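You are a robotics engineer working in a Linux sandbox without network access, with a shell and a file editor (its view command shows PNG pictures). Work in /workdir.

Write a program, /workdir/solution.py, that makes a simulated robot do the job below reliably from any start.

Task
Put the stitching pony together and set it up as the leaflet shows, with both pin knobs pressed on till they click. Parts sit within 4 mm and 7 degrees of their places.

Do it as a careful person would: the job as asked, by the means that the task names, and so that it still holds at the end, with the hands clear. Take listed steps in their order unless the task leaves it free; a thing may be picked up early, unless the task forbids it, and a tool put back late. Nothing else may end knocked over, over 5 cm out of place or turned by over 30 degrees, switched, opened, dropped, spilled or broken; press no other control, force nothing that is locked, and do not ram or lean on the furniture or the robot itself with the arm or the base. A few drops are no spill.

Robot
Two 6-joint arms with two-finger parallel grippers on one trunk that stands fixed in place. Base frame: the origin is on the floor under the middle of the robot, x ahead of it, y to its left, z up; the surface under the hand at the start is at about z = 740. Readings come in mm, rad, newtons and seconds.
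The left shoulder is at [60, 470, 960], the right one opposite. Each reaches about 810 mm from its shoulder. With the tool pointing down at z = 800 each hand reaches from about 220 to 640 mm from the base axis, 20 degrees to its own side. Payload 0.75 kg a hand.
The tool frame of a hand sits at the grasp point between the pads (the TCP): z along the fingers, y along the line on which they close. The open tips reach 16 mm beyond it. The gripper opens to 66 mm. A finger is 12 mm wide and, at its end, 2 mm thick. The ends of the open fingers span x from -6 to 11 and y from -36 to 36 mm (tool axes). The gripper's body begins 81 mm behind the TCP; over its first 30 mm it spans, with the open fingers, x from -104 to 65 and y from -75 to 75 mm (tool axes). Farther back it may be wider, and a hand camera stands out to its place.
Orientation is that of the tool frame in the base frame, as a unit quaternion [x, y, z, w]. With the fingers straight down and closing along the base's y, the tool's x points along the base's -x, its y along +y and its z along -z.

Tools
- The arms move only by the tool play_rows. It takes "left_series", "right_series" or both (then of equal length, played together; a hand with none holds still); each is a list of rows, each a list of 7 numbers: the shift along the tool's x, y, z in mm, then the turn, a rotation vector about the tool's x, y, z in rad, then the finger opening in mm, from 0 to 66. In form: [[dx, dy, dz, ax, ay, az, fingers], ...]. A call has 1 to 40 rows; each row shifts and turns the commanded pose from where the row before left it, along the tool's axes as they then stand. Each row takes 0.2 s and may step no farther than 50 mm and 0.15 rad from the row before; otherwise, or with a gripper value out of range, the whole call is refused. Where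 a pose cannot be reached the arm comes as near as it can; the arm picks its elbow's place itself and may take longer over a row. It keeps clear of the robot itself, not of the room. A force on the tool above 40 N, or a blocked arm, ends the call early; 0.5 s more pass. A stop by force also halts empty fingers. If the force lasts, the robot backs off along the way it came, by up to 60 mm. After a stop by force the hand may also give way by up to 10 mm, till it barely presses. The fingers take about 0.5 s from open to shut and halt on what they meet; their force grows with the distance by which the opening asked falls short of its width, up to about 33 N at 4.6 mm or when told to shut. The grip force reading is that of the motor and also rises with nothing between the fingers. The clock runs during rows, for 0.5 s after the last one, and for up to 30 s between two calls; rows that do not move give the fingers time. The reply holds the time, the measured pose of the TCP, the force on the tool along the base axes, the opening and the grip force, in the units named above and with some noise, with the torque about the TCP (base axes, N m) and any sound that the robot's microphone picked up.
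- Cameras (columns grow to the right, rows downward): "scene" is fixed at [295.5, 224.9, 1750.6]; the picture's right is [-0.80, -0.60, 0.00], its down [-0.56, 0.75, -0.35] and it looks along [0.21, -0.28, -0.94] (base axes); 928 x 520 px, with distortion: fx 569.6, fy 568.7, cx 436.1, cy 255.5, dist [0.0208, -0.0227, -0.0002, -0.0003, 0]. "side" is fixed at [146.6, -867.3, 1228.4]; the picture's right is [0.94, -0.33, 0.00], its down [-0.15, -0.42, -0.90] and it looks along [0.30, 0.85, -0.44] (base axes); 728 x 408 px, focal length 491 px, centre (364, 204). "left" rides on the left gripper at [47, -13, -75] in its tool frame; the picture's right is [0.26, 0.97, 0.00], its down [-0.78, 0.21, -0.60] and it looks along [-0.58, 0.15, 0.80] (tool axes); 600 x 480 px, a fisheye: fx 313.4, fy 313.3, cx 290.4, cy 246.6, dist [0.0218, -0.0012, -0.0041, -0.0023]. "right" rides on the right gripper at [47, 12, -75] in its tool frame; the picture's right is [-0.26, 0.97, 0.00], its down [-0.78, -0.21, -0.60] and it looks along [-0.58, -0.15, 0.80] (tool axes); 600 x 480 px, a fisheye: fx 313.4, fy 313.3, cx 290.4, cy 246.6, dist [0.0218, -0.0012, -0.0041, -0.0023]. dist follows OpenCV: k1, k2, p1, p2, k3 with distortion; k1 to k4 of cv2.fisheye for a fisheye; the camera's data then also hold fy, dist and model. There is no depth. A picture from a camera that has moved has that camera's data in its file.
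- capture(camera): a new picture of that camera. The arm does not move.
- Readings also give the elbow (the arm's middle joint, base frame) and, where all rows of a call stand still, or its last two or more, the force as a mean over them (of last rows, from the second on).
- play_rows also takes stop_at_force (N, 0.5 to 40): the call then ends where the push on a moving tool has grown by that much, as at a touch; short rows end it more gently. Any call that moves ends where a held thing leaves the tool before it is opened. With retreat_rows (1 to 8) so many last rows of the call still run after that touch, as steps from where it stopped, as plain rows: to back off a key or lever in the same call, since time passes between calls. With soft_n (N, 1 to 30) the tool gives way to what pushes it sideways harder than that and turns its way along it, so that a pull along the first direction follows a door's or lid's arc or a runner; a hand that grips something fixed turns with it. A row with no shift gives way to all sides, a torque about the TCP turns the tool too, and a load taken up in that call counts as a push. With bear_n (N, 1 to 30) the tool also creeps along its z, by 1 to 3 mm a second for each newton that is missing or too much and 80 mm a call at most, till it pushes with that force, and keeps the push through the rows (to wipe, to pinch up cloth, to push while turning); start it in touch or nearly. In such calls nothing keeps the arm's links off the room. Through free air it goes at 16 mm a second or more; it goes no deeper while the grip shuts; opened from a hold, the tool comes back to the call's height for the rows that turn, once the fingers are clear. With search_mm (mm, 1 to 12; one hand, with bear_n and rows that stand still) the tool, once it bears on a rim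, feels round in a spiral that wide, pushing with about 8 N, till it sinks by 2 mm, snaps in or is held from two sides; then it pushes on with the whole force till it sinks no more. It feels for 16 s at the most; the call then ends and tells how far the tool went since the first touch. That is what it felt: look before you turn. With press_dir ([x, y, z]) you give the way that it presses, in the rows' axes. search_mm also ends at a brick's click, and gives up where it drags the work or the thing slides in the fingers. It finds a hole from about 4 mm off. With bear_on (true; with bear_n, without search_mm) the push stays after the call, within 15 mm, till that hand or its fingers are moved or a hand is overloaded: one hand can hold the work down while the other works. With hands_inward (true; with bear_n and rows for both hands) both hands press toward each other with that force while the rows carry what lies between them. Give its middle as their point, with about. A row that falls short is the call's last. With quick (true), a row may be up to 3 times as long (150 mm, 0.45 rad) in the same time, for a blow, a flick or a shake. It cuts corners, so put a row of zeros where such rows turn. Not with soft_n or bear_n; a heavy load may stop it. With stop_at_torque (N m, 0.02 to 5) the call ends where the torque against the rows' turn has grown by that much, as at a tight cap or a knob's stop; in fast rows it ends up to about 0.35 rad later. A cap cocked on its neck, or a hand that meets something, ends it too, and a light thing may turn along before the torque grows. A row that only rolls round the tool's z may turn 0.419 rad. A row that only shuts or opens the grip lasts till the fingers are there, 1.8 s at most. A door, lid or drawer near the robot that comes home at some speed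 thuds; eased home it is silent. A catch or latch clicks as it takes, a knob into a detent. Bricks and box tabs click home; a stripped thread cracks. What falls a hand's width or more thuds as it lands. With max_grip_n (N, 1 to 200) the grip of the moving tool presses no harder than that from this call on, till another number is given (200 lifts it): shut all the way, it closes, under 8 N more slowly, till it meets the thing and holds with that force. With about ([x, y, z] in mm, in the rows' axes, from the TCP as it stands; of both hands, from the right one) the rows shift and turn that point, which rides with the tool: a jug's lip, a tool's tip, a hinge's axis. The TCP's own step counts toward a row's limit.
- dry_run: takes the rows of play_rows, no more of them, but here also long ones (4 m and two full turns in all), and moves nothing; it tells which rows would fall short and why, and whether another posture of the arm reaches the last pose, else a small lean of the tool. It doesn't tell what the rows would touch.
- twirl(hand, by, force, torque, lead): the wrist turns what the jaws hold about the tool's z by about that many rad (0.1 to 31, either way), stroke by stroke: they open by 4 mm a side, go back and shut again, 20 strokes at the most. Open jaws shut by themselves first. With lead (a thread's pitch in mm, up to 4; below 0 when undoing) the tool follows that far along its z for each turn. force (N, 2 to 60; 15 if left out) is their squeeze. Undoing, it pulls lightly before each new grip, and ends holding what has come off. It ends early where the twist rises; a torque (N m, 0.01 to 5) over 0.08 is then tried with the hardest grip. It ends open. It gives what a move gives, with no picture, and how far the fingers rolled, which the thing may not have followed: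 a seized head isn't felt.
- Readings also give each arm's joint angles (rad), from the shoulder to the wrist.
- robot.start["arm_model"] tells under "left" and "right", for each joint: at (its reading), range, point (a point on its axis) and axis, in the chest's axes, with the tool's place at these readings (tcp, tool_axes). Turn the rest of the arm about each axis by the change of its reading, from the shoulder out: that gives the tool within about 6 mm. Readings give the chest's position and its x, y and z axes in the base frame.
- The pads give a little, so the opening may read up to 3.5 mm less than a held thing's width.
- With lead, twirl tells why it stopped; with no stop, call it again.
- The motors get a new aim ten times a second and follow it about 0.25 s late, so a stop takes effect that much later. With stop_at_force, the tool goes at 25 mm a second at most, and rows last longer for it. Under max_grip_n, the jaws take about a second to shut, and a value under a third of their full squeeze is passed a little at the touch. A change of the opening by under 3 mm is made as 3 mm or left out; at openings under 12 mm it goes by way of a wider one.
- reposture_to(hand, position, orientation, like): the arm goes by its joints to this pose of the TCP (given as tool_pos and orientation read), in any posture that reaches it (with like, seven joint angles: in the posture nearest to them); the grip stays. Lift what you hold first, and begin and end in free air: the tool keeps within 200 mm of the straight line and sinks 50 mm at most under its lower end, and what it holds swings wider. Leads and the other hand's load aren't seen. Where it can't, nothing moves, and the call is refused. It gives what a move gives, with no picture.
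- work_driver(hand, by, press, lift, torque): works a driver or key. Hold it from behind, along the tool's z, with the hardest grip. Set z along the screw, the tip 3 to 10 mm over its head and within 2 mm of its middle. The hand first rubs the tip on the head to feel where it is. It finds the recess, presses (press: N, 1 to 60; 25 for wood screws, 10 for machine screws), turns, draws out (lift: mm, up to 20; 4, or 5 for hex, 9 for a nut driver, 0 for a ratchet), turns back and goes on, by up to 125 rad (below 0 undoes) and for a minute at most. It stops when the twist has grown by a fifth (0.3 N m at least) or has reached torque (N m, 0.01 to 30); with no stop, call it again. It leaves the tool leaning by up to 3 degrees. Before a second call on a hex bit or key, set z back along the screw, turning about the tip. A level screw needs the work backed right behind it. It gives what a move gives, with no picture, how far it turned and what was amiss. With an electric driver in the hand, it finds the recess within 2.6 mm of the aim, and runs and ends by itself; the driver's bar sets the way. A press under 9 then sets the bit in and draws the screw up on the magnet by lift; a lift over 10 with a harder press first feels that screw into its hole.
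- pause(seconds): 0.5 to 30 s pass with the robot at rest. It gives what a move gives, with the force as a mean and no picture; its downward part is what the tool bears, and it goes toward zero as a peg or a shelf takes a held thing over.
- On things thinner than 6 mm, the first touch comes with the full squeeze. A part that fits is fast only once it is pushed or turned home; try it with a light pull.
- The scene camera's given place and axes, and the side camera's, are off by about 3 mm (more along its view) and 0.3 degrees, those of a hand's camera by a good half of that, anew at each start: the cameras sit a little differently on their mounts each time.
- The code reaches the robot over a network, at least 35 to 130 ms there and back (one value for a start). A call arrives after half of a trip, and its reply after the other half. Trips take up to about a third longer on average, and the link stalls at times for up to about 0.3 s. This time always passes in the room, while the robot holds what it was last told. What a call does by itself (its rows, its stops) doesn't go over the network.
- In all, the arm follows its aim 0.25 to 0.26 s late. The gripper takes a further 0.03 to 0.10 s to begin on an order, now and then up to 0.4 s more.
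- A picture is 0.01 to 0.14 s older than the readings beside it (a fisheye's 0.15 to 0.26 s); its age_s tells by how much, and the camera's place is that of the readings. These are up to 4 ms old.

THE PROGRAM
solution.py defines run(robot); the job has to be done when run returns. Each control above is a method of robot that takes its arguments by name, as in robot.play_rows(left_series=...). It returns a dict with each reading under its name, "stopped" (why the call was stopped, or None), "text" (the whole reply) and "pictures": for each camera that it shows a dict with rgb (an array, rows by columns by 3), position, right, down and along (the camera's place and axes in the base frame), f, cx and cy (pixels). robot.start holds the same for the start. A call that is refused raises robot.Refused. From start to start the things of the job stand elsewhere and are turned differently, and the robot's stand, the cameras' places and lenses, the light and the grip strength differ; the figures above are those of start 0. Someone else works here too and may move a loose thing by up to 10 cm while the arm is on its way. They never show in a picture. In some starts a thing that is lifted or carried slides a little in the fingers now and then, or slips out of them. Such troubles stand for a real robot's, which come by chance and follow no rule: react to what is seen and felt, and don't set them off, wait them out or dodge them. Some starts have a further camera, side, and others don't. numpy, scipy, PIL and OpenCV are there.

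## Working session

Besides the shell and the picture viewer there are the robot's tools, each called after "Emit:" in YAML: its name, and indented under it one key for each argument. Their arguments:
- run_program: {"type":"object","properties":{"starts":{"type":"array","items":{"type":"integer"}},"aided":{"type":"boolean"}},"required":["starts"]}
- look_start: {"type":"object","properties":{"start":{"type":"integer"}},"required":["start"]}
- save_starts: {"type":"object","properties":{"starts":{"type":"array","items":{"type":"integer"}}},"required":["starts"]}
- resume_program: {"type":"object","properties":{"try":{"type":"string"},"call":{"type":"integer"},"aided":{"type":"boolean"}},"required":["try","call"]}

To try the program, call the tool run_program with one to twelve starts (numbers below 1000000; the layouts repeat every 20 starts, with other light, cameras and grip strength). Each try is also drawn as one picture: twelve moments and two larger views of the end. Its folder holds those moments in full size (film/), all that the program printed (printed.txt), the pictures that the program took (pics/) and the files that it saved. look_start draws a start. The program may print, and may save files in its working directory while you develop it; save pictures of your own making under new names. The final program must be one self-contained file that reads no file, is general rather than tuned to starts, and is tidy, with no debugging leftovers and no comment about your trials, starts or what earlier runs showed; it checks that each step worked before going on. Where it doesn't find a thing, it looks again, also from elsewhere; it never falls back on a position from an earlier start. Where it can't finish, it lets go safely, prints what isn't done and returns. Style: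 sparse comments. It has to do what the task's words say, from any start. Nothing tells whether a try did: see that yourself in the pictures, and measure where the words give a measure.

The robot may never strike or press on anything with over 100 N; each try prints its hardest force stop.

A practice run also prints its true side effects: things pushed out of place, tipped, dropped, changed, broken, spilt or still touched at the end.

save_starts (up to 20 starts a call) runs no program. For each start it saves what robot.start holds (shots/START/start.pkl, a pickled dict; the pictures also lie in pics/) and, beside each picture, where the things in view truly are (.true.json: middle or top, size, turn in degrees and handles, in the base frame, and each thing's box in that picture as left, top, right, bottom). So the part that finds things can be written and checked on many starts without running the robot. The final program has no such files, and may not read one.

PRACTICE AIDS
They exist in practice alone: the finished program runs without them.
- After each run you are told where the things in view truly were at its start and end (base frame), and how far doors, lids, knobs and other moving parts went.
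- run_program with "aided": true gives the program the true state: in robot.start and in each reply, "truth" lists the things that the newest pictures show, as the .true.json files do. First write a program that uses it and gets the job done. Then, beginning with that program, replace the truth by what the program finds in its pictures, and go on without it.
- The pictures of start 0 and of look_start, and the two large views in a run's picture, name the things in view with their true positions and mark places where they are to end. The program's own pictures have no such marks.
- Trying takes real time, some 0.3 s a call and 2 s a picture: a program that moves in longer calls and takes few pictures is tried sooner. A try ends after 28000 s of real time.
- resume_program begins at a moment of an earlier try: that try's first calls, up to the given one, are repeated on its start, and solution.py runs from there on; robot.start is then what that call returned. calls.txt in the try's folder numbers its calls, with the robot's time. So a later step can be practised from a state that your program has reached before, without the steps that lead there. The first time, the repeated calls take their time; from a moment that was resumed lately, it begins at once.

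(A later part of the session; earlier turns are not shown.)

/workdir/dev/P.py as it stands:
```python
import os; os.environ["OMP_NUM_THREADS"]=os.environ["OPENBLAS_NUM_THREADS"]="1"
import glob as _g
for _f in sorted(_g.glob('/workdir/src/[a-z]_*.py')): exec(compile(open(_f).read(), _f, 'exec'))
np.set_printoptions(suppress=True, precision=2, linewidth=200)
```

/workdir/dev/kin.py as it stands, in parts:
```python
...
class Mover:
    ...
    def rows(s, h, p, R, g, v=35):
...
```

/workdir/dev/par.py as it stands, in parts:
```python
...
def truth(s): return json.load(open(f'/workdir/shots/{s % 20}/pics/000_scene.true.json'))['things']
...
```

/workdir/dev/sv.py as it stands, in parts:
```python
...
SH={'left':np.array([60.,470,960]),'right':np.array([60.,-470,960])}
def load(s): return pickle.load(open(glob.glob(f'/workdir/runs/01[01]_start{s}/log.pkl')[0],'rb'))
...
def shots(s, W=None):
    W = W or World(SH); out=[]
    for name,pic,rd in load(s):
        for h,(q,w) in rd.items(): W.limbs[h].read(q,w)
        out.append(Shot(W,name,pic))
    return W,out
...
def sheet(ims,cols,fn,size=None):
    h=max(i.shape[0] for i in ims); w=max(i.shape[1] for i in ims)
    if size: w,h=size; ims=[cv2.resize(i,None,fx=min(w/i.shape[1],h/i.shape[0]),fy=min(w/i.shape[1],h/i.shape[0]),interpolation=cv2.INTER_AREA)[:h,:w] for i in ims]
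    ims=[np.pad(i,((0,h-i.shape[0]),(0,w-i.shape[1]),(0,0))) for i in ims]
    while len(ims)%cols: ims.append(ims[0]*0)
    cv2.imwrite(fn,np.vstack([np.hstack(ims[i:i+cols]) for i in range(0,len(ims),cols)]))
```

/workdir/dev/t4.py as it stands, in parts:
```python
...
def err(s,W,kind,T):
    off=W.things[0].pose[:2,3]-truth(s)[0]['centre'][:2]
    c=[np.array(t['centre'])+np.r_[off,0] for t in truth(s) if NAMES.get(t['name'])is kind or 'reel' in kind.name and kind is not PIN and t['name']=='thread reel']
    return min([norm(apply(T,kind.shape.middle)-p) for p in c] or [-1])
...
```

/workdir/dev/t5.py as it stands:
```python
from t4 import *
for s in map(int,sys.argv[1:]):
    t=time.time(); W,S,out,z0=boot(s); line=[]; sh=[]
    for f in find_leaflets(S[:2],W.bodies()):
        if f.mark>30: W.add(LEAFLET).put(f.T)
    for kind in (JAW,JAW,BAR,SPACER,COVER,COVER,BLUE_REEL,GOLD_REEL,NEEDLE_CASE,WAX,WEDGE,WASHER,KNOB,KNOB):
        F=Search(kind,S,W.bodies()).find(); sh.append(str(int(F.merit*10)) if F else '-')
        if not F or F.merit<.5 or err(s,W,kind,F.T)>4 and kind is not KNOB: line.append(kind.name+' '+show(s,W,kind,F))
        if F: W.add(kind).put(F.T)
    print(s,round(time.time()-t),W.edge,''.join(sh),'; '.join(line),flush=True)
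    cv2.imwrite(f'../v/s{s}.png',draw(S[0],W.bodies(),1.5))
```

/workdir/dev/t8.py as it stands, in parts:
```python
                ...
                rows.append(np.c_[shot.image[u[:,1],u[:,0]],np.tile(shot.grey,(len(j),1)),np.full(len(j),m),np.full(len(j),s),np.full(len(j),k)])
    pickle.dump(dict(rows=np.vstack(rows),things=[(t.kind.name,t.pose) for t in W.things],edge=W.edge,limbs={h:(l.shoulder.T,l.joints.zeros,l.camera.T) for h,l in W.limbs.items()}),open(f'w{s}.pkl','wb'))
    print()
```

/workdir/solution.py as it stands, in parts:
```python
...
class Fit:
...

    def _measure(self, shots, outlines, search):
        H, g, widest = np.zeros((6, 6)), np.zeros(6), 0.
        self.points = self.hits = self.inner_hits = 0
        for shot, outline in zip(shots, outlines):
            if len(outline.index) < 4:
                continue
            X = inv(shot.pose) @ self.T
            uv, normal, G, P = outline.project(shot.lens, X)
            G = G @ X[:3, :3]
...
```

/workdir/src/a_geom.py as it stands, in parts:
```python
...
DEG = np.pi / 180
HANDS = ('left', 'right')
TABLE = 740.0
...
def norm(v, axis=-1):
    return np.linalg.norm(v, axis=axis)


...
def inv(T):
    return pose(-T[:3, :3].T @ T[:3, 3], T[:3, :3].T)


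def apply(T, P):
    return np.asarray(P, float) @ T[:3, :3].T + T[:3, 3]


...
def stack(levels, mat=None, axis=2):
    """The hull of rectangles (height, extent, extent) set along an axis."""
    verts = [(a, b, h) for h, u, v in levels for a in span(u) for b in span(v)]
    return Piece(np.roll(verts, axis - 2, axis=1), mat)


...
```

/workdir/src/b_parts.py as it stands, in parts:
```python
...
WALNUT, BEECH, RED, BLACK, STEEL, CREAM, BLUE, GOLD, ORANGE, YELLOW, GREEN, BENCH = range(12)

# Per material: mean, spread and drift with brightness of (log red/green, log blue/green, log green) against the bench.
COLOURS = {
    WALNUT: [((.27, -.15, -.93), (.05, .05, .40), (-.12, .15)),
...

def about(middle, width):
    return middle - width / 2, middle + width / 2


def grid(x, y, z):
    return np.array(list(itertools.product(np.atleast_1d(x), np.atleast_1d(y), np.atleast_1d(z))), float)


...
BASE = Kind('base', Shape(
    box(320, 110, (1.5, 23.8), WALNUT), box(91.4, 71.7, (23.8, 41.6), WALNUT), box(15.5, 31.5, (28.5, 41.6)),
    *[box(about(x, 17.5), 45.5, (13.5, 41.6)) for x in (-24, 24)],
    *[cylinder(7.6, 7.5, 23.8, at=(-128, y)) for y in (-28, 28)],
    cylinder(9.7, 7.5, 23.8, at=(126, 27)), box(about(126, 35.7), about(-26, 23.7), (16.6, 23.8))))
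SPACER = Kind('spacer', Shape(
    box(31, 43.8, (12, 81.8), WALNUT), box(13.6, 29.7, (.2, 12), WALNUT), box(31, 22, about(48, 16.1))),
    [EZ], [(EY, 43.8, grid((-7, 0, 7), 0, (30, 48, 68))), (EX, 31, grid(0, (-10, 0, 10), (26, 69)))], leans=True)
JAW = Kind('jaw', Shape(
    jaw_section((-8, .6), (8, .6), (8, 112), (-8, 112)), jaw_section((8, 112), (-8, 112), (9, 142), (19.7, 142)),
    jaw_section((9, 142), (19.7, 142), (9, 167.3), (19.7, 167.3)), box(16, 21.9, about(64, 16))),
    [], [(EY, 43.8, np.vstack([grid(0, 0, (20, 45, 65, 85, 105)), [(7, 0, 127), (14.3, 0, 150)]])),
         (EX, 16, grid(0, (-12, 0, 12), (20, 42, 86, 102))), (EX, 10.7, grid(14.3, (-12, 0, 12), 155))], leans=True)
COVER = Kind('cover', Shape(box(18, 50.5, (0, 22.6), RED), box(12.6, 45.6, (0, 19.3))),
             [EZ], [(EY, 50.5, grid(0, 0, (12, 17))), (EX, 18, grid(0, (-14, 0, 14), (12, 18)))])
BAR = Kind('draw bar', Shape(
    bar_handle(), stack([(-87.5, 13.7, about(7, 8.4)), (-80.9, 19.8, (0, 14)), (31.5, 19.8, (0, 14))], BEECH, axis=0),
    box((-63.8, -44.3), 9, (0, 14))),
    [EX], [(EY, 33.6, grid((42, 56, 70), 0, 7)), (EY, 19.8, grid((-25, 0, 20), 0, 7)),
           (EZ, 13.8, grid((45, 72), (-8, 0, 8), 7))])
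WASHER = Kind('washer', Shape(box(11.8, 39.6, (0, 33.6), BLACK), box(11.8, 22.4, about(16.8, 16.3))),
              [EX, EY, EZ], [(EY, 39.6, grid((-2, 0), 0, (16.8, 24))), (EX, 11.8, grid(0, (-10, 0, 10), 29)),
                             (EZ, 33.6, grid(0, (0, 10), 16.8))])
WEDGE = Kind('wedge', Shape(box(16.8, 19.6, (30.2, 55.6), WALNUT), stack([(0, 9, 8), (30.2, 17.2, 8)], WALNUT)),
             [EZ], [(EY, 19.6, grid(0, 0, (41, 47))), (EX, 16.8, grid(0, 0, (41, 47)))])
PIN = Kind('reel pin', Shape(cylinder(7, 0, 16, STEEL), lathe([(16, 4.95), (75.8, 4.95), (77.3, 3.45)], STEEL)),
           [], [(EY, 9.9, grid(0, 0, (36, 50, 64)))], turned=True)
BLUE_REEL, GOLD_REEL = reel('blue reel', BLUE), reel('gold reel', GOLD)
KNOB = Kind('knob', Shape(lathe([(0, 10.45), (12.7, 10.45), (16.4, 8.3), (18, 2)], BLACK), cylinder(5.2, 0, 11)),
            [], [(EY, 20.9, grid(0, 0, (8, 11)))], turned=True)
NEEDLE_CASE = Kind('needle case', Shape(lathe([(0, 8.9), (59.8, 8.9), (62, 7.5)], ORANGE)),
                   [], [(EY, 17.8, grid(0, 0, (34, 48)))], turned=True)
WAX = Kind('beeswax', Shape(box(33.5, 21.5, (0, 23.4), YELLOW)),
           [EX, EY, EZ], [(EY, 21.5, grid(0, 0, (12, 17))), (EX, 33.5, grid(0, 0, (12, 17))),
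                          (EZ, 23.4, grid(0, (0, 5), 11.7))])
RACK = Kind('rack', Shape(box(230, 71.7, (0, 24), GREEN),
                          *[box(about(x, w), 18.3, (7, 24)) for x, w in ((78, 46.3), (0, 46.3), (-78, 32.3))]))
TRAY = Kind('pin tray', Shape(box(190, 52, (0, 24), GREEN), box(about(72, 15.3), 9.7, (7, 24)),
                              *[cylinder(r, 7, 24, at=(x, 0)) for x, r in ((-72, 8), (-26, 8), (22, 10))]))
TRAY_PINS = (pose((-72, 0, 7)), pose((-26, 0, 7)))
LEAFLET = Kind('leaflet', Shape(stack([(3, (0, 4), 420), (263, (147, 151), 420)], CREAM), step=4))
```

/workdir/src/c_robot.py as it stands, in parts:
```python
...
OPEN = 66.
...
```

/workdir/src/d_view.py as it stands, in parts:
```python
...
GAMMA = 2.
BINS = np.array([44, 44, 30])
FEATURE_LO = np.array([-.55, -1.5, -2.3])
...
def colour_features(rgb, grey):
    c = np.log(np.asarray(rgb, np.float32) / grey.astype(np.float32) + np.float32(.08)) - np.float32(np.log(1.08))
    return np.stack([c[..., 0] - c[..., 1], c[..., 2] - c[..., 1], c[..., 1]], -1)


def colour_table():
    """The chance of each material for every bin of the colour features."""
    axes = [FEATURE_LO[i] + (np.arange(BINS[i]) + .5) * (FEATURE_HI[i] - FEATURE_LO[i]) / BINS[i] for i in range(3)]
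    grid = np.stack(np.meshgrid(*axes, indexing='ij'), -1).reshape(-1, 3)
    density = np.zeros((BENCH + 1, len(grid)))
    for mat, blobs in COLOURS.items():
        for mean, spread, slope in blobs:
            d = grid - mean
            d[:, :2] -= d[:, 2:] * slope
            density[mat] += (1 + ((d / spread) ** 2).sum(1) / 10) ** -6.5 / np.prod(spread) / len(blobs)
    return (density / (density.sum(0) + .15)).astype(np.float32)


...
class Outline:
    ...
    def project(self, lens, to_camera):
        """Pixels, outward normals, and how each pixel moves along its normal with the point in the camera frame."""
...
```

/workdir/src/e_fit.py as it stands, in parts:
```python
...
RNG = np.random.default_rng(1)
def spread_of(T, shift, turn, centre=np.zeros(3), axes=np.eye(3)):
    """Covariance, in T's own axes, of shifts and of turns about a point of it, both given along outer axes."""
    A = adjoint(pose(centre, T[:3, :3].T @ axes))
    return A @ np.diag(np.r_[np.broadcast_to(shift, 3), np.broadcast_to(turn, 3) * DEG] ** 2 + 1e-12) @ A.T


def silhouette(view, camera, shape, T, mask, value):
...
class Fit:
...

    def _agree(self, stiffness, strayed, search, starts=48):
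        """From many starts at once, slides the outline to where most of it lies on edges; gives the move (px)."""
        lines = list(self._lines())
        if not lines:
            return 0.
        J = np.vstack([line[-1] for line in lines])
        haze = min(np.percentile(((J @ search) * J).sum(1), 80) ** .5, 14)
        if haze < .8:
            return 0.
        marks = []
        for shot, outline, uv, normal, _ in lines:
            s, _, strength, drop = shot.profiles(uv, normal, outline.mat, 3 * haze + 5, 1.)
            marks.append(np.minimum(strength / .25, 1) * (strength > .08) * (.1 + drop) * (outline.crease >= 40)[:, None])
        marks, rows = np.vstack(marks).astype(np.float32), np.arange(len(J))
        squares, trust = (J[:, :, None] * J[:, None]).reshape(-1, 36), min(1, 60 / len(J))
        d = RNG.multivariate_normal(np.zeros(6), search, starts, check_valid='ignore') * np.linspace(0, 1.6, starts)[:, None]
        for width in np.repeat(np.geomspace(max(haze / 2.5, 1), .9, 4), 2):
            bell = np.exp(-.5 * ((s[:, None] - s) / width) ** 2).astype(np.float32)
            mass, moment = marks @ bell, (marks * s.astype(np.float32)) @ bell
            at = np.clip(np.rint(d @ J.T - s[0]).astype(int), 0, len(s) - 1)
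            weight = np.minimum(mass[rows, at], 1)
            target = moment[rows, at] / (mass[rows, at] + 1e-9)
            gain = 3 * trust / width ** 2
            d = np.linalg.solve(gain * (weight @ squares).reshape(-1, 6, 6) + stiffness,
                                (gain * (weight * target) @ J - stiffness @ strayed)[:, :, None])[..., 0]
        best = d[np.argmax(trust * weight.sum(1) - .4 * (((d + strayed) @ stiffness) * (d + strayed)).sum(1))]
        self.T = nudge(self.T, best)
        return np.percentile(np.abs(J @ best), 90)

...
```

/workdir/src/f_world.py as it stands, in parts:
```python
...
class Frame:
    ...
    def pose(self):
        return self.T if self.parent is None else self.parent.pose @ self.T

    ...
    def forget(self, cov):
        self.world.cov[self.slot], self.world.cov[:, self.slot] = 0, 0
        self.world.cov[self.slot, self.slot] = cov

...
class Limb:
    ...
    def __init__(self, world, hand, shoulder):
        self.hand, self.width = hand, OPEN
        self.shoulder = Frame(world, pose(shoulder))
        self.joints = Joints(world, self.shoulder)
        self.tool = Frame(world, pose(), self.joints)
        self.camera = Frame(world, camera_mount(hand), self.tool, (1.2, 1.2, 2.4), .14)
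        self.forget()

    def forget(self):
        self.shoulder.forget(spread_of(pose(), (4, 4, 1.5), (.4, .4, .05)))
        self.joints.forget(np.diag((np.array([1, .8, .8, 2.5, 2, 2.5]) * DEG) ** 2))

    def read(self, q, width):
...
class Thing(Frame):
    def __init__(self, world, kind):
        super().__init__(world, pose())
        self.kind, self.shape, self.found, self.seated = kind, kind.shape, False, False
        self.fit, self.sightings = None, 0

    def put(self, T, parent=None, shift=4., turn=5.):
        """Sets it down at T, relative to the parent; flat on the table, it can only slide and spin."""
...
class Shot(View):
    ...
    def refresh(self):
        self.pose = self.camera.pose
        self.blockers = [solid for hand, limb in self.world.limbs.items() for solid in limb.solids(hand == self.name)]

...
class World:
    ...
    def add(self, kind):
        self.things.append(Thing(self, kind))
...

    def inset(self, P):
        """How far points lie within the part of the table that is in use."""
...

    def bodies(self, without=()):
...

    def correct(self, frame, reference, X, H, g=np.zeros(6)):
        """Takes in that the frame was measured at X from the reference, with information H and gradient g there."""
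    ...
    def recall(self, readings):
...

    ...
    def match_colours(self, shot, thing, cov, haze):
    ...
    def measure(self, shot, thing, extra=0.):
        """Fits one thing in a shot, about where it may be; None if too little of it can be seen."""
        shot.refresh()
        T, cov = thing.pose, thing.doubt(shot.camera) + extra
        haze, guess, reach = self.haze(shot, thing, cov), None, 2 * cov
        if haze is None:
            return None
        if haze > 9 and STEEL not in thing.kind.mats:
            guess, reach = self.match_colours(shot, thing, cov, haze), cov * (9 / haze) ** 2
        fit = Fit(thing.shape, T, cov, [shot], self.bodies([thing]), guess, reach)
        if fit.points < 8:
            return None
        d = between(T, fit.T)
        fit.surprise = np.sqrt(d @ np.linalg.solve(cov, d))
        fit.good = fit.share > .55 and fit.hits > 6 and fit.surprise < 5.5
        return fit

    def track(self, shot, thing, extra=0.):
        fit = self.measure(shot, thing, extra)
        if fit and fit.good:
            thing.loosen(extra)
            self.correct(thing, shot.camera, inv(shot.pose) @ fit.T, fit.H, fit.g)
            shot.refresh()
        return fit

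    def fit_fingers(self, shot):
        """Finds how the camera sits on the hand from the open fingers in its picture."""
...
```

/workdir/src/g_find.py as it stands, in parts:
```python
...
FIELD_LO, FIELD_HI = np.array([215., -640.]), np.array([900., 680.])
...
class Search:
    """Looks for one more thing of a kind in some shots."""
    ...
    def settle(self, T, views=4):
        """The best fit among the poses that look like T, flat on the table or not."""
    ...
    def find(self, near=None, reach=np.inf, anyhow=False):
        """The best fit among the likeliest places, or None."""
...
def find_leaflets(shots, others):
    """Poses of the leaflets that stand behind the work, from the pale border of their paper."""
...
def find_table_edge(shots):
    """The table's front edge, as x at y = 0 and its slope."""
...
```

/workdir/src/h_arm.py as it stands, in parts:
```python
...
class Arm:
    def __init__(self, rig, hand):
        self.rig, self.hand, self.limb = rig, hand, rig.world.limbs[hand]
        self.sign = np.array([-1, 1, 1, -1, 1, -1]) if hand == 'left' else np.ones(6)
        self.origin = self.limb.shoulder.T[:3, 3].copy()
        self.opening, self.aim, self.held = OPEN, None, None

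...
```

View /workdir/v/a.png

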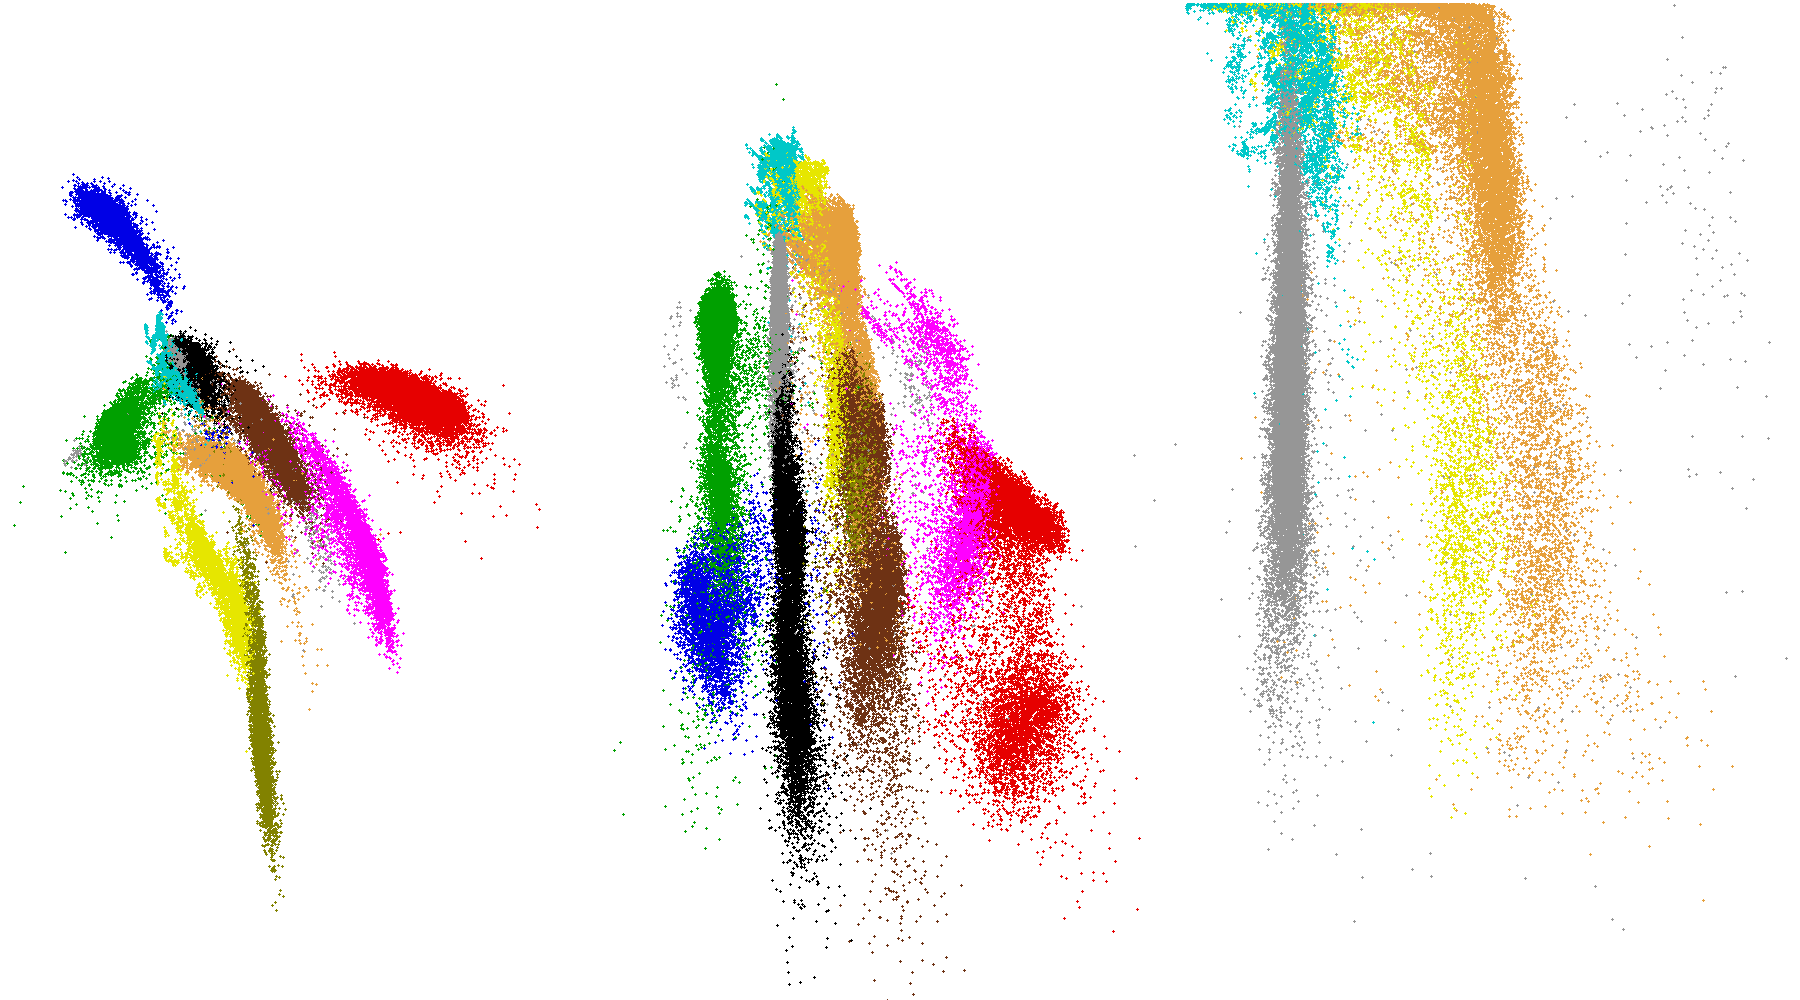

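```bash
cd /workdir/dev; cat > t9.py <<'EOF'
from sv import *
R=np.vstack([pickle.load(open(f'w{s}.pkl','rb'))['rows'] for s in range(20)]); F=colour_features(R[:,:3],R[:,3:6]).astype(float)
names='WALNUT BEECH RED BLACK STEEL CREAM BLUE GOLD ORANGE YELLOW GREEN BENCH'.split()
def fit(X,K,seed):
    q=np.percentile(X[:,2],np.linspace(0,100,K+2)[1:-1]); lab=np.abs(X[:,2:]-q).argmin(1); W=np.eye(K)[lab]; U=np.ones_like(W)
    for it in range(40):
        D=[];ps=[]
        for k in range(K):
            w=W[:,k]*U[:,k]; mu=w@X/w.sum(); d=X-mu; C=(d.T*w)@d/W[:,k].sum()+np.diag([.012,.015,.04])**2; ps.append((mu,C,W[:,k].mean()))
            m=((d@np.linalg.inv(C))*d).sum(1); U[:,k]=13/(10+m); D.append(W[:,k].mean()*(1+m/10)**-6.5/np.sqrt(np.linalg.det(C)))
        D=np.array(D).T; W=D/(D.sum(1,keepdims=True)+.01)
    return ps
def f2(x): return ('%.2f'%x).replace('0.','.').replace('-.00','.00') if abs(x)<1 else '%.2f'%x
out=['COLOURS = {']
for m,n in enumerate(names):
    X=F[R[:,6]==m]
    if not len(X): continue
    X=X[RNG.permutation(len(X))[:8000]]; K={BEECH:3,BLUE:1,GOLD:1,CREAM:1}.get(m,2); rows=[]
    for mu,C,w in fit(X,K,0):
        a=C[0,2]/C[2,2]; sr=np.sqrt(C[0,0]-a*C[0,2]); i=[2,0]; b=np.linalg.solve(C[np.ix_(i,i)],C[i,1]); sb=np.sqrt(C[1,1]-b@C[i,1])
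        rows.append('(('+', '.join(map(f2,mu))+'), ('+', '.join(map(f2,np.array([sr*1.25,sb*1.25,np.sqrt(C[2,2])*1.1])))+'), ('+', '.join(map(f2,[a,*b]))+'))')
    pre=f'    {n}: ['; out.append(pre+(',\n'+' '*len(pre)).join(rows)+'],')
txt='\n'.join(out)+'\n}\n'; print(txt)
p='../src/b_parts.py'; s=open(p).read(); a=s.index('# Per material'); b=s.index('\n\ndef about')
open(p,'w').write(s[:a]+'# Clouds of (r, b, g) = log of (red/green, blue/green, green) against the bench: mean, spread, slopes r:g, b:g, b:r.\n'+txt+s[b:])
EOF
python3 t9.py; cd ..; python3 - <<'EOF'
p='src/d_view.py'; s=open(p).read()
s=s.replace("""            d = grid - mean
            d[:, :2] -= d[:, 2:] * slope
""","""            d = (cells - mean) @ np.array([[1, -slope[2], 0], [0, 1, 0], [-slope[0], -slope[1], 1]])
""").replace("    grid = np.stack(np.meshgrid(*axes, indexing='ij'), -1).reshape(-1, 3)\n","    cells = grid(*axes)\n").replace("len(grid)","len(cells)")
s=s.replace("BINS = np.array([44, 44, 30])","BINS = np.array([56, 56, 20])")
s=s.replace("""    return (density / (density.sum(0) + .15)).astype(np.float32)""","""    return np.float32(density / (.5 * density + .5 * density.sum(0) + .5 * density[BENCH] * (density != density[BENCH]) + .15))""")
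open(p,'w').write(s)
EOF
cd dev; python3 t5.py 0 1 2 3 4 5 6 7 8 9 > /tmp/o1 & python3 t5.py 10 11 12 13 14 15 16 17 18 19 > /tmp/o2; wait; cat /tmp/o1 /tmp/o2
```

```text
COLOURS = {
    WALNUT: [((.32, -.23, -1.14), (.07, .04, .24), (-.01, .00, -.88)),
             ((.27, -.15, -.53), (.04, .03, .13), (-.10, -.01, -.84))],
    BEECH: [((.27, -.37, -.50), (.05, .05, .25), (-.05, -.02, -1.11)),
            ((.22, -.30, .07), (.03, .04, .10), (-.07, .02, -.68)),
            ((.12, -.26, .09), (.07, .04, .09), (-.02, .00, -.31))],
    RED: [((.79, -.12, -1.48), (.12, .04, .19), (-.07, .03, -.23)),
          ((.77, -.08, -.80), (.09, .03, .12), (-.41, .01, -.27))],
    BLACK: [((.05, -.03, -1.44), (.04, .04, .22), (-.07, .02, -.35)),
            ((.02, .01, -.80), (.03, .03, .23), (-.05, .02, -.37))],
    CREAM: [((.00, -.04, .31), (.05, .04, .10), (.10, -.19, -.83))],
    BLUE: [((-.22, .34, -1.15), (.08, .04, .15), (.03, -.09, -.68))],
    GOLD: [((.27, -.91, -.63), (.03, .16, .14), (.06, -.09, -4.04))],
    ORANGE: [((.62, -.48, -.84), (.07, .06, .18), (.10, -.07, -1.58)),
             ((.49, -.38, -.24), (.10, .09, .13), (-.41, .19, -.77))],
    YELLOW: [((.19, -.64, -.41), (.03, .06, .21), (-.03, -.14, -1.25)),
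             ((.06, -.45, .25), (.08, .07, .10), (.00, -.16, -1.40))],
    GREEN: [((-.19, -.19, -.73), (.06, .06, .28), (.07, .06, .49)),
            ((-.21, -.16, -.19), (.04, .03, .09), (.01, .00, .33))],
    BENCH: [((.01, -.01, -.48), (.06, .04, .23), (.06, -.06, -.88)),
            ((.00, .00, -.04), (.02, .02, .11), (.01, -.02, -.19))],
}

0 13 [284.   0.] 88888966988788 
1 13 [228.   0.] 87878867997788 
2 14 [282.   0.] 98797965888778 
3 14 [228.   0.] 87889866987788 
4 15 [280.   0.] 77879866887798 
5 14 [226.   0.] 99789866877798 
6 15 [274.   0.] 78889966888898 
7 14 [234.   0.] 87888975987888 jaw [40 s0.74 c1.37 n449 at [591. -41. 757.]]; gold reel [9 s0.66 c0.90 n67 at [ 621. -450.  764.]]
8 15 [230.   0.] 88879867997788 
9 16 [282.   0.] 89889866987889 
10 13 [282.   0.] 89889856988797 
11 13 [228.   0.] 88888865987788 
12 14 [230.   0.] 77787966987688 
13 16 [230.    -0.01] 88889865987899 
14 15 [282.   0.] 78889866987788 
15 19 [278.   0.] 68889876987788 
16 15 [280.   0.] 88889866987789 
17 15 [330.   0.] 88888966987888 
18 17 [226.   0.] 84879957987798 jaw [26 s0.49 c1.04 n416 at [560. 163. 762.]]
19 19 [234.   0.] 84189956898788 jaw [436 s0.43 c1.06 n289 at [300. -71. 746.]]; draw bar [301 s0.27 c0.64 n349 at [ 224. -363.  747.]]
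```

```bash
cd /workdir; cat >> src/g_find.py <<'EOF'


class Scene(World):
    """The world with the things of the job in it, and the means to find them."""

    def __init__(self, shoulders):
        super().__init__(shoulders)
        self.base, self.rack, self.tray = (self.add(kind) for kind in (BASE, RACK, TRAY))
        self.parts = [self.add(kind) for kind in (BAR, JAW, JAW, SPACER, COVER, COVER, BLUE_REEL, GOLD_REEL, NEEDLE_CASE,
                                                  WAX, WEDGE, WASHER, KNOB, KNOB, PIN, PIN)]
        self.clutter, self.unsafe = np.zeros((0, 3)), np.zeros((0, 3))

    def revisit(self, shots):
        """Goes through earlier shots, each with the arms as they then stood."""
        now = {hand: (limb.joints.q, limb.width) for hand, limb in self.limbs.items()}
        for shot in shots:
            self.recall(shot.readings)
            shot.refresh()
            yield shot
        self.recall(now)

    def seek(self, thing, shots, near=None, reach=np.inf, anyhow=False, enough=.42):
        """Searches for a thing, and keeps the better of what it finds and what it had."""
        search = Search(thing.kind, shots, self.bodies([thing]))
        fits = [search.settle(thing.pose, 6)] if thing.found else []
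        if not fits or not fits[0] or fits[0].merit < .78:
            fits.append(search.find(near, reach, anyhow))
        best = max((fit for fit in fits if fit), key=lambda fit: fit.merit, default=None)
        thing.merit, thing.found = best.merit if best else 0., False
        if thing.merit > enough:
            thing.put(best.T, None, 2., 60 / thing.shape.radius + 1)
        return thing.found

    def calibrate(self, shots):
        """Finds the base and the holders, and from them how the arms and cameras truly stand."""
        fixed, fixtures = [shot for shot in shots if shot.name not in HANDS], (self.base, self.rack, self.tray)
        self.edge = find_table_edge(fixed)
        if not any(self.seek(self.base, some, enough=.3) for some in [fixed, fixed] + [[shot] for shot in shots]):
            return False
        self.base.put(self.base.T, None, 8, 2.5)
        for shot in self.revisit(shots):
            if shot.name in HANDS:
                self.fit_fingers(shot)
        fits = [self.measure(shot, self.base) for shot in self.revisit(shots)]
        order = [shots[k] for k in np.argsort([-fit.hits * fit.share ** 4 if fit else 0 for fit in fits])]
        for shot in self.revisit(order):
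            self.track(shot, self.base)
        self.edge = find_table_edge(list(self.revisit(shots)))
        for thing in fixtures:
            self.seek(thing, shots)
        for limb in self.limbs.values():
            limb.forget()
        good = {hand: 0 for hand in self.cameras}
        for shot in self.revisit(order):
            fits = [self.track(shot, thing) for thing in fixtures if thing.found]
            good[shot.name] += any(fit and fit.good for fit in fits)
        self.correct(self.base, None, self.base.pose, np.diag([1e2, 1e2, 0, 0, 0, 1e6]))
        return min(good[hand] for hand in HANDS) >= 3

    def chart(self, shots):
        shots = list(self.revisit(shots))
        fixed = [shot for shot in shots if shot.name not in HANDS]
        if not any(thing.kind is LEAFLET for thing in self.things):
            for fit in find_leaflets(fixed + shots[len(fixed) + 2::3], self.bodies()):
                if fit.mark > 45:
                    self.add(LEAFLET).put(fit.T)
        coloured = [thing for thing in self.parts if thing.kind is not PIN and not thing.seated]
        for turn in range(3):
            for thing in coloured + [self.rack, self.tray] * (turn == 1):
                if not thing.found or turn == 1 and (thing.kind.leans or thing.merit < .55):
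                    self.seek(thing, shots, anyhow=turn == 2, enough=.42 if turn else .55)
        for pin, hole in zip(self.parts[-2:], TRAY_PINS):
            if self.tray.found and not pin.found:
                pin.put(self.tray.pose @ hole, None, 1.2, 2.)
        self.map_clutter(shots)

    def map_clutter(self, shots):
        """Marks the spots of the table on which some other thing lies, and those not known to be bare."""
        spots = grid(np.arange(FIELD_LO[0], FIELD_HI[0], 6), np.arange(FIELD_LO[1], FIELD_HI[1], 6), TABLE + 4)
        views, bare, flat = np.zeros((3, len(spots)))
        for shot in shots:
            hidden = np.zeros(shot.bins.shape, np.uint8)
            for shape, T in self.bodies() + shot.blockers:
                silhouette(shot, shot.pose, shape, T, hidden, 1)
            P = apply(inv(shot.pose), spots)
            uv, chance = shot.lens.project(P), shot.bare(spots)
            seen = np.isfinite(chance)
            seen[seen] = cv2.dilate(hidden, np.ones((5, 5), np.uint8))[tuple(uv[seen, ::-1].astype(int).T)] == 0
            weight = seen * (300 / np.maximum(norm(P), 250))
            views, bare, flat = views + weight, bare + weight * np.nan_to_num(chance), flat + weight * shot.chance(GREEN, uv)
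        self.unsafe = spots[bare < .3 * views]
        self.clutter = spots[(bare + flat < .25 * views) & (views > .5) & (self.inset(spots) > 8)]
EOF
sed -i 's/self.fit, self.sightings = None, 0/self.merit = 0./' src/f_world.py
cd dev; sed -i 's/W = W or World(SH)/W = W or Scene(SH)/' sv.py; cat > t10.py <<'EOF'
from t4 import *
side=sys.argv[1]=='1'
for s in map(int,sys.argv[2:]):
    t=time.time(); W,S=shots(s); S=S[:14]
    if not side: del S[1]
    ok=W.calibrate(S); t1=time.time()-t; W.chart(S)
    bad=[f'{th.kind.name} {err(s,W,th.kind,th.pose):.0f} m{th.merit:.2f}' for th in W.parts if not th.found or err(s,W,th.kind,th.pose)>3.5 and th.kind not in (KNOB,PIN)]
    pin=min(err(s,W,PIN,th.pose) for th in W.parts[-2:])
    print(s,ok,round(t1),round(time.time()-t),''.join(str(int(th.merit*10)) for th in W.things[:17]),len(W.things)-19,round(pin),bad,flush=True)
    if side: pickle.dump(dict(things=[(t.kind.name,t.pose) for t in W.things],edge=W.edge,clutter=W.clutter,unsafe=W.unsafe,limbs={h:(l.shoulder.T,l.joints.zeros,l.camera.T) for h,l in W.limbs.items()}),open(f'w{s}.pkl','wb'))
EOF
python3 t10.py 1 $(seq 0 19) > /tmp/o1 2>&1 & python3 t10.py 0 $(seq 0 19) > /tmp/o2 2>&1; wait; paste /tmp/o1 /tmp/o2
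```

```text
0 True 8 24 87788879866988788 2 1 []	0 True 6 24 87788879865988788 2 1 []
1 True 6 25 88778778966987778 2 1 []	1 True 6 25 88788777867997787 2 1 []
2 True 7 22 88778887966987798 3 1 []	2 True 6 20 88778987966988688 2 1 []
3 True 6 21 88788788966987788 2 1 []	3 True 6 20 88788788966987788 2 1 []
4 True 7 27 87787779866887897 2 2 []	4 True 6 23 87787789866987897 2 2 []
5 True 6 22 88778989866877798 2 1 []	5 True 6 20 88778989866977798 2 1 []
6 True 7 25 87887889965888898 2 1 []	6 True 7 24 86887889966887898 2 1 []
7 True 6 21 87888888867987889 3 1 []	7 True 6 21 87888888977987889 3 1 []
8 True 6 23 88788879867998788 3 1 []	8 True 8 28 78588779957886778 2 17 ['jaw 4 m0.73', 'spacer 16 m0.71', 'cover 16 m0.90', 'gold reel 17 m0.73', 'needle case 15 m0.86', 'beeswax 16 m0.90', 'wedge 17 m0.70', 'washer 17 m0.73']
9 True 7 22 88788989866987789 1 1 []	9 True 6 20 88789989866987889 1 1 []
10 True 6 22 88888988666988787 3 1 ['cover 4 m0.62']	10 True 6 20 88888978966988797 2 1 []
11 True 7 28 88687768866985788 3 10 ['jaw 11 m0.77', 'spacer 10 m0.66', 'beeswax 12 m0.86']	11 True 6 23 88788888866987788 2 1 []
12 True 7 26 88677787966887688 3 1 []	12 True 7 25 88677788966987788 2 1 []
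13 True 6 20 88788889866987799 2 1 []	13 True 6 23 88788879866987899 2 2 []
14 True 6 22 88788888866987789 2 1 []	14 True 6 23 88788888866987789 1 1 []
15 True 6 24 87788879976987798 2 1 []	15 True 6 22 87787889966987898 2 1 []
16 True 6 21 88788889866987789 2 1 []	16 True 6 19 88788889966987789 1 1 []
17 True 6 20 88888878966987889 2 1 []	17 True 6 22 88888778976987889 1 1 []
18 True 7 23 86889879957988798 3 1 []	18 True 7 22 86888879867987798 3 1 []
19 True 6 26 87788689956898788 2 1 []	19 True 6 26 87788689947898778 2 1 []
```

```bash
cd /workdir/dev; cat > t11.py <<'EOF'
from t4 import *
import P
side=sys.argv[1]=='1'; s=int(sys.argv[2])
for seed in range(14):
    P.RNG.bit_generator.state=np.random.default_rng(seed).bit_generator.state
    W,S=shots(s); S=S[:14]
    if not side: del S[1]
    log=[]; tr=W.track
    def track(shot,th,extra=0.):
        f=tr(shot,th,extra)
        if th is W.base: log.append(shot.name[0]+('-' if not f else f'{f.share*10:.0f}/{f.surprise:.0f}'))
        return f
    W.track=track
    ok=W.calibrate(S); T=W.base.pose
    e=np.r_[T[:2,3]-truth(s)[0]['centre'][:2],np.arctan2(T[1,0],T[0,0])/DEG-truth(s)[0]['yaw']]; sh=np.array([l.shoulder.T[:3,3]-SH[h] for h,l in W.limbs.items()]).ravel()
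    print(e.round(1),sh.round(),' '.join(log) if np.abs(sh).max()>9 or abs(e[2])>1 else '')
EOF
python3 t11.py 1 11 > /tmp/o1 2>&1 & python3 t11.py 0 8 > /tmp/o2 2>&1; wait; cat /tmp/o1 /tmp/o2
```

```text
[-1.4 -1.3 -0.6] [-4.  1.  0.  1.  0. -0.] 
[ 3.7  1.3 -0.5] [-0.  2. -0.  7.  2. -0.] 
[-1.5 -1.3 -0.6] [-4.  1.  0.  1.  0. -0.] 
[-1.4 -1.3 -0.6] [-4.  1.  0.  1.  0. -0.] 
[-1.1 -1.1 -0.6] [-3.  1.  0.  1.  1. -0.] 
[-1.3 -1.2 -0.6] [-4.  1.  0.  1.  0. -0.] 
[-1.2 -1.2 -0.6] [-3.  1.  0.  1.  0. -0.] 
[-1.2 -1.5 -0.6] [-3.  0.  0.  1.  0.  0.] 
[-1.5 -1.3 -0.6] [-4.  1.  0.  1.  0. -0.] 
[-2.3  3.6 -0.9] [  4. -15.   0.  -2.   7.  -1.] l6/2 l4/2 l4/1 r8/2 l4/1 r9/3 r9/1 r9/1 s9/2 l4/4 s8/1 l3/2 r9/1 r9/1 l6/0 l5/1 l5/1 r8/2 l4/2 r9/2 r8/2 r9/1 s9/1 l4/1 s8/1 l3/2 r9/1 r9/0
[-1.4 -0.5 -0.6] [-4.  1.  1.  1.  1. -0.] 
[-1.3 -1.4 -0.6] [-4.  0.  0.  1.  0. -0.] 
[-2.   7.7 -0.6] [-2. -5.  0.  1.  8. -0.] 
[-1.3 -1.2 -0.6] [-4.  1.  0.  1.  0. -0.] 
[3.1 0.2 0.2] [ 2.  3. -0. -0. -1.  0.] 
[3.  0.1 0.2] [ 2.  3. -0. -0. -1.  0.] 
[3.  0.1 0.2] [ 2.  3. -0. -0. -1.  0.] 
[3.1 0.2 0.2] [ 2.  3. -0. -0. -1.  0.] 
[ 2.2 -9.9 -0. ] [ 3. -5. -1. -2.  8.  1.] 
[ 2.1 -4.7  0. ] [ 2. -1. -0. -3. -4.  0.] 
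[3.  0.3 0.2] [ 2.  3. -0. -0. -1.  0.] 
[3.1 0.2 0.2] [ 2.  3. -0. -0. -1.  0.] 
[ 2.3 -9.9 -0. ] [ 3. -5. -1. -2.  8.  1.] 
[  2.7 -13.8   0.2] [  2. -10.  -1.  -1.   2.   1.] r6/3 r5/1 s9/1 l9/3 l9/2 l9/1 r4/2 r4/2 l9/2 r4/2 l9/1 l9/1 r6/2 r6/0 r5/1 s9/3 l9/1 l9/2 l9/1 r4/2 r4/1 l9/1 r4/1 l9/1 l9/1 r6/2
[3.1 0.2 0.2] [ 2.  3. -0. -0. -1.  0.] 
[3.1 0.2 0.2] [ 2.  3. -0. -0. -1.  0.] 
[3.1 0.2 0.2] [ 2.  3. -0. -0. -1.  0.] 
[ 3.2 -0.2  0. ] [ 4.  3. -0. -2.  0.  0.] 
```

```bash
cd /workdir; python3 - <<'EOF'
p='src/f_world.py'; s=open(p).read()
s=s.replace("""            guess, reach = self.match_colours(shot, thing, cov, haze), cov * (9 / haze) ** 2
""","""            guess, size = self.match_colours(shot, thing, cov, haze), thing.shape.radius
            rough = spread_of(guess, 2.5 + size / 30, 1 + 200 / size, thing.shape.middle)
            reach = np.linalg.inv(np.linalg.inv(rough) + np.linalg.inv(2 * cov))
""")
s=s.replace("""    def track(self, shot, thing, extra=0.):
        fit = self.measure(shot, thing, extra)
        if fit and fit.good:""","""    def track(self, shot, thing, extra=0., enough=.55):
        fit = self.measure(shot, thing, extra)
        if fit:
            fit.good = fit.share > enough and fit.hits > 6 and fit.surprise < 5.5
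        if fit and fit.good:""").replace("        fit.good = fit.share > .55 and fit.hits > 6 and fit.surprise < 5.5\n        return fit\n\n    def track","        return fit\n\n    def track")
s=s.replace("""        self.hand, self.width = hand, OPEN
""","""        self.hand, self.width, self.origin = hand, OPEN, shoulder
""").replace("""        self.shoulder.forget(""","""        self.shoulder.T = pose(self.origin)
        self.shoulder.forget(""")
open(p,'w').write(s)
p='src/h_arm.py'; s=open(p).read()
s=s.replace("self.limb.shoulder.T[:3, 3].copy()","self.limb.origin")
open(p,'w').write(s)
p='src/e_fit.py'; s=open(p).read()
s=s.replace("search, starts=48):","search):").replace("        marks = []\n","        marks, starts = [], int(20 + 10 * haze)\n")
open(p,'w').write(s)
p='src/g_find.py'; s=open(p).read()
a=s.index("        self.base.put(self.base.T, None, 8, 2.5)"); b=s.index("    def chart")
s=s[:a]+'''        for shot in self.revisit(shots):
            if shot.name in HANDS:
                self.fit_fingers(shot)
        for turn in range(5):
            self.base.put(self.base.T, None, 8, 2.5)
            for limb in self.limbs.values():
                limb.forget()
            fits = [self.measure(shot, self.base) for shot in self.revisit(shots)]
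            order = [shots[k] for k in np.argsort([-fit.hits * fit.share ** 6 if fit else 0 for fit in fits])]
            shares = {hand: [] for hand in self.cameras}
            for shot in self.revisit(order):
                fits = [self.track(shot, thing, enough=.68 if turn == 1 else .6) for thing in fixtures if thing.found]
                shares[shot.name] += [fits[0].share] if fits[0] else []
            if turn and all(np.median(shares[hand] or 0) > .78 - .03 * turn for hand in HANDS):
                self.correct(self.base, None, self.base.pose, np.diag([1e2, 1e2, 0, 0, 0, 1e6]))
                return True
            self.edge = find_table_edge(list(self.revisit(shots)))
            for thing in fixtures:
                self.seek(thing, shots, enough=.3 if thing is self.base else .42)
        return False

'''+s[b:]
open(p,'w').write(s)
EOF
cd dev; sed -i 's/def track(shot,th,extra=0.):/def track(shot,th,**k):/; s/f=tr(shot,th,extra)/f=tr(shot,th,**k)/; s/print(e.round(1),sh.round(),/print(ok,len(log),e.round(1),sh.round(),/' t11.py;  python3 t11.py 1 11 > /tmp/o1 2>&1 & python3 t11.py 0 8 > /tmp/o2 2>&1; wait; paste /tmp/o1 /tmp/o2
```

```text
True 28 [-1.2 -1.4 -0.6] [-3.  0.  0.  1.  1. -0.] 	True 26 [3.1 0.2 0.2] [ 2.  2. -0.  0. -1.  0.] 
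True 28 [ 3.5 -1.1 -0.6] [ 0.  1.  0.  5.  1. -0.] 	True 26 [3.1 0.2 0.3] [ 2.  2. -0.  0. -1.  0.] 
True 28 [-1.2 -1.4 -0.6] [-3.  1.  0.  1.  1. -0.] 	True 26 [2.9 0.  0.2] [ 2.  2. -0. -0. -1.  0.] 
True 28 [-1.  -1.3 -0.6] [-3.  1.  0.  1.  1. -0.] 	True 26 [2.9 0.  0.2] [ 2.  2. -0. -0. -1.  0.] 
True 28 [ 3.4  0.1 -0.6] [-0.  2.  0.  5.  2. -0.] 	True 26 [3.  0.1 0.2] [ 2.  2. -0.  0. -1.  0.] 
True 28 [-1.2 -1.4 -0.6] [-3.  1.  0.  1.  1. -0.] 	True 26 [2.9 0.  0.2] [ 2.  2. -0. -0. -1.  0.] 
True 28 [ 3.3  0.9 -0.6] [ 0.  2.  1.  5.  3. -0.] 	True 26 [3.1 0.2 0.3] [ 2.  2. -0.  0. -1.  0.] 
True 28 [-1.2 -1.4 -0.6] [-3.  1.  0.  1.  1. -0.] 	True 26 [3.1 0.1 0.3] [ 2.  2. -0.  0. -1.  0.] 
True 28 [ 3.2  1.  -0.6] [ 0.  2.  1.  5.  3. -0.] 	True 26 [3.  0.1 0.2] [ 2.  2. -0.  0. -1.  0.] 
True 28 [-1.2 -1.3 -0.6] [-3.  1.  0.  1.  1. -0.] 	True 26 [2.9 0.  0.2] [ 2.  2. -0. -0. -1.  0.] 
True 28 [-1.1 -1.2 -0.6] [-3.  1.  0.  1.  1. -0.] 	True 26 [2.8 0.  0.2] [ 1.  2. -0. -0. -1.  0.] 
True 28 [-1.  -1.2 -0.6] [-3.  1.  0.  1.  1.  0.] 	True 26 [2.9 0.  0.2] [ 2.  2. -0. -0. -1.  0.] 
True 28 [-1.2 -1.3 -0.6] [-3.  1.  0.  1.  0.  0.] 	True 26 [2.9 0.  0.2] [ 2.  2. -0. -0. -1.  0.] 
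True 28 [-1.  -1.3 -0.6] [-3.  1.  0.  1.  1.  0.] 	True 26 [2.9 0.  0.2] [ 2.  2. -0. -0. -1.  0.] 
```

```bash
cd /workdir/dev; python3 t10.py 1 $(seq 0 9) > /tmp/o1 2>&1 & python3 t10.py 1 $(seq 10 19) > /tmp/o2 2>&1; wait; paste /tmp/o1 /tmp/o2
cat >> sv.py <<'EOF'
KINDS={k.name:k for k in (BASE,RACK,TRAY,BAR,JAW,SPACER,COVER,BLUE_REEL,GOLD_REEL,NEEDLE_CASE,WAX,WEDGE,WASHER,KNOB,PIN,LEAFLET)}
def world(s):
    d=pickle.load(open(f'/workdir/dev/w{s}.pkl','rb')); W=Scene(SH); W.edge,W.clutter,W.unsafe=d['edge'],d['clutter'],d['unsafe']
    for k,(n,T) in enumerate(d['things']): (W.things[k] if k<19 else W.add(KINDS[n])).put(T)
    for h,(a,z,c) in d['limbs'].items(): l=W.limbs[h]; l.shoulder.T,l.joints.zeros,l.camera.T=a,z,c
    return W
def plan_view(W,extra=(),k=.36,label=''):
    im=np.full((int(760*k),int(1400*k),3),200,np.uint8); px=lambda P: np.int32(np.c_[(720-P[:,1])*k,(960-P[:,0])*k])
    for P,c in ((W.unsafe,(170,170,170)),(W.clutter,(255,0,255))):
        for u,v in px(P): cv2.circle(im,(int(u),int(v)),1,c,-1)
    cols=[(20,50,110),(60,160,230),(0,0,230),(0,0,0),(120,120,120),(255,255,255),(230,0,0),(0,130,130),(0,90,255),(0,230,230),(0,160,0)]
    for sh,T in sorted(W.bodies()+list(extra),key=lambda b:apply(b[1],b[0].middle)[2]-1000*(b[0] is LEAFLET.shape)):
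        for p in sh.pieces:
            if p.mat is not None: cv2.fillConvexPoly(im,cv2.convexHull(px(apply(T,p.verts))),cols[sh.mats[1] if len(sh.mats)==4 and sh.mats[0]==CREAM else p.mat])
    cv2.line(im,(0,int((960-W.edge[0])*k)),(2000,int((960-W.edge[0])*k)),(0,0,0)); cv2.putText(im,str(label),(5,20),0,.7,(0,0,200),2); return im
EOF
python3 -c "
from sv import *
sheet([plan_view(world(s),label=s) for s in range(20)],4,'../v/a.png')"
```

```text
0 True 7 22 87788879965988788 2 1 []	10 True 6 20 88889889866888787 3 1 []
1 True 7 23 88788779867997789 2 1 []	11 True 7 20 88788888966987788 3 1 []
2 True 7 22 88778888966885688 2 1 ['wedge 331 m0.59']	12 True 7 23 88677788966988789 3 1 []
3 True 7 21 88788889966987788 2 1 []	13 True 7 19 88788888966987799 2 1 []
4 True 6 22 87787779866887897 2 2 []	14 True 6 23 88788888866986788 2 1 []
5 True 6 21 88778989866877798 3 1 []	15 True 7 22 87788779866987888 2 1 []
6 True 8 26 88887889966888898 2 1 []	16 True 7 20 88788889966987789 2 1 []
7 True 6 20 87888888977987789 2 1 []	17 True 6 19 88888878966987898 2 1 []
8 True 6 23 88787879867998788 3 1 ['jaw 4 m0.73']	18 True 7 24 86889879966984798 3 1 []
9 True 7 20 88789987866987889 2 1 []	19 True 6 26 87788689956898788 2 1 []
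```

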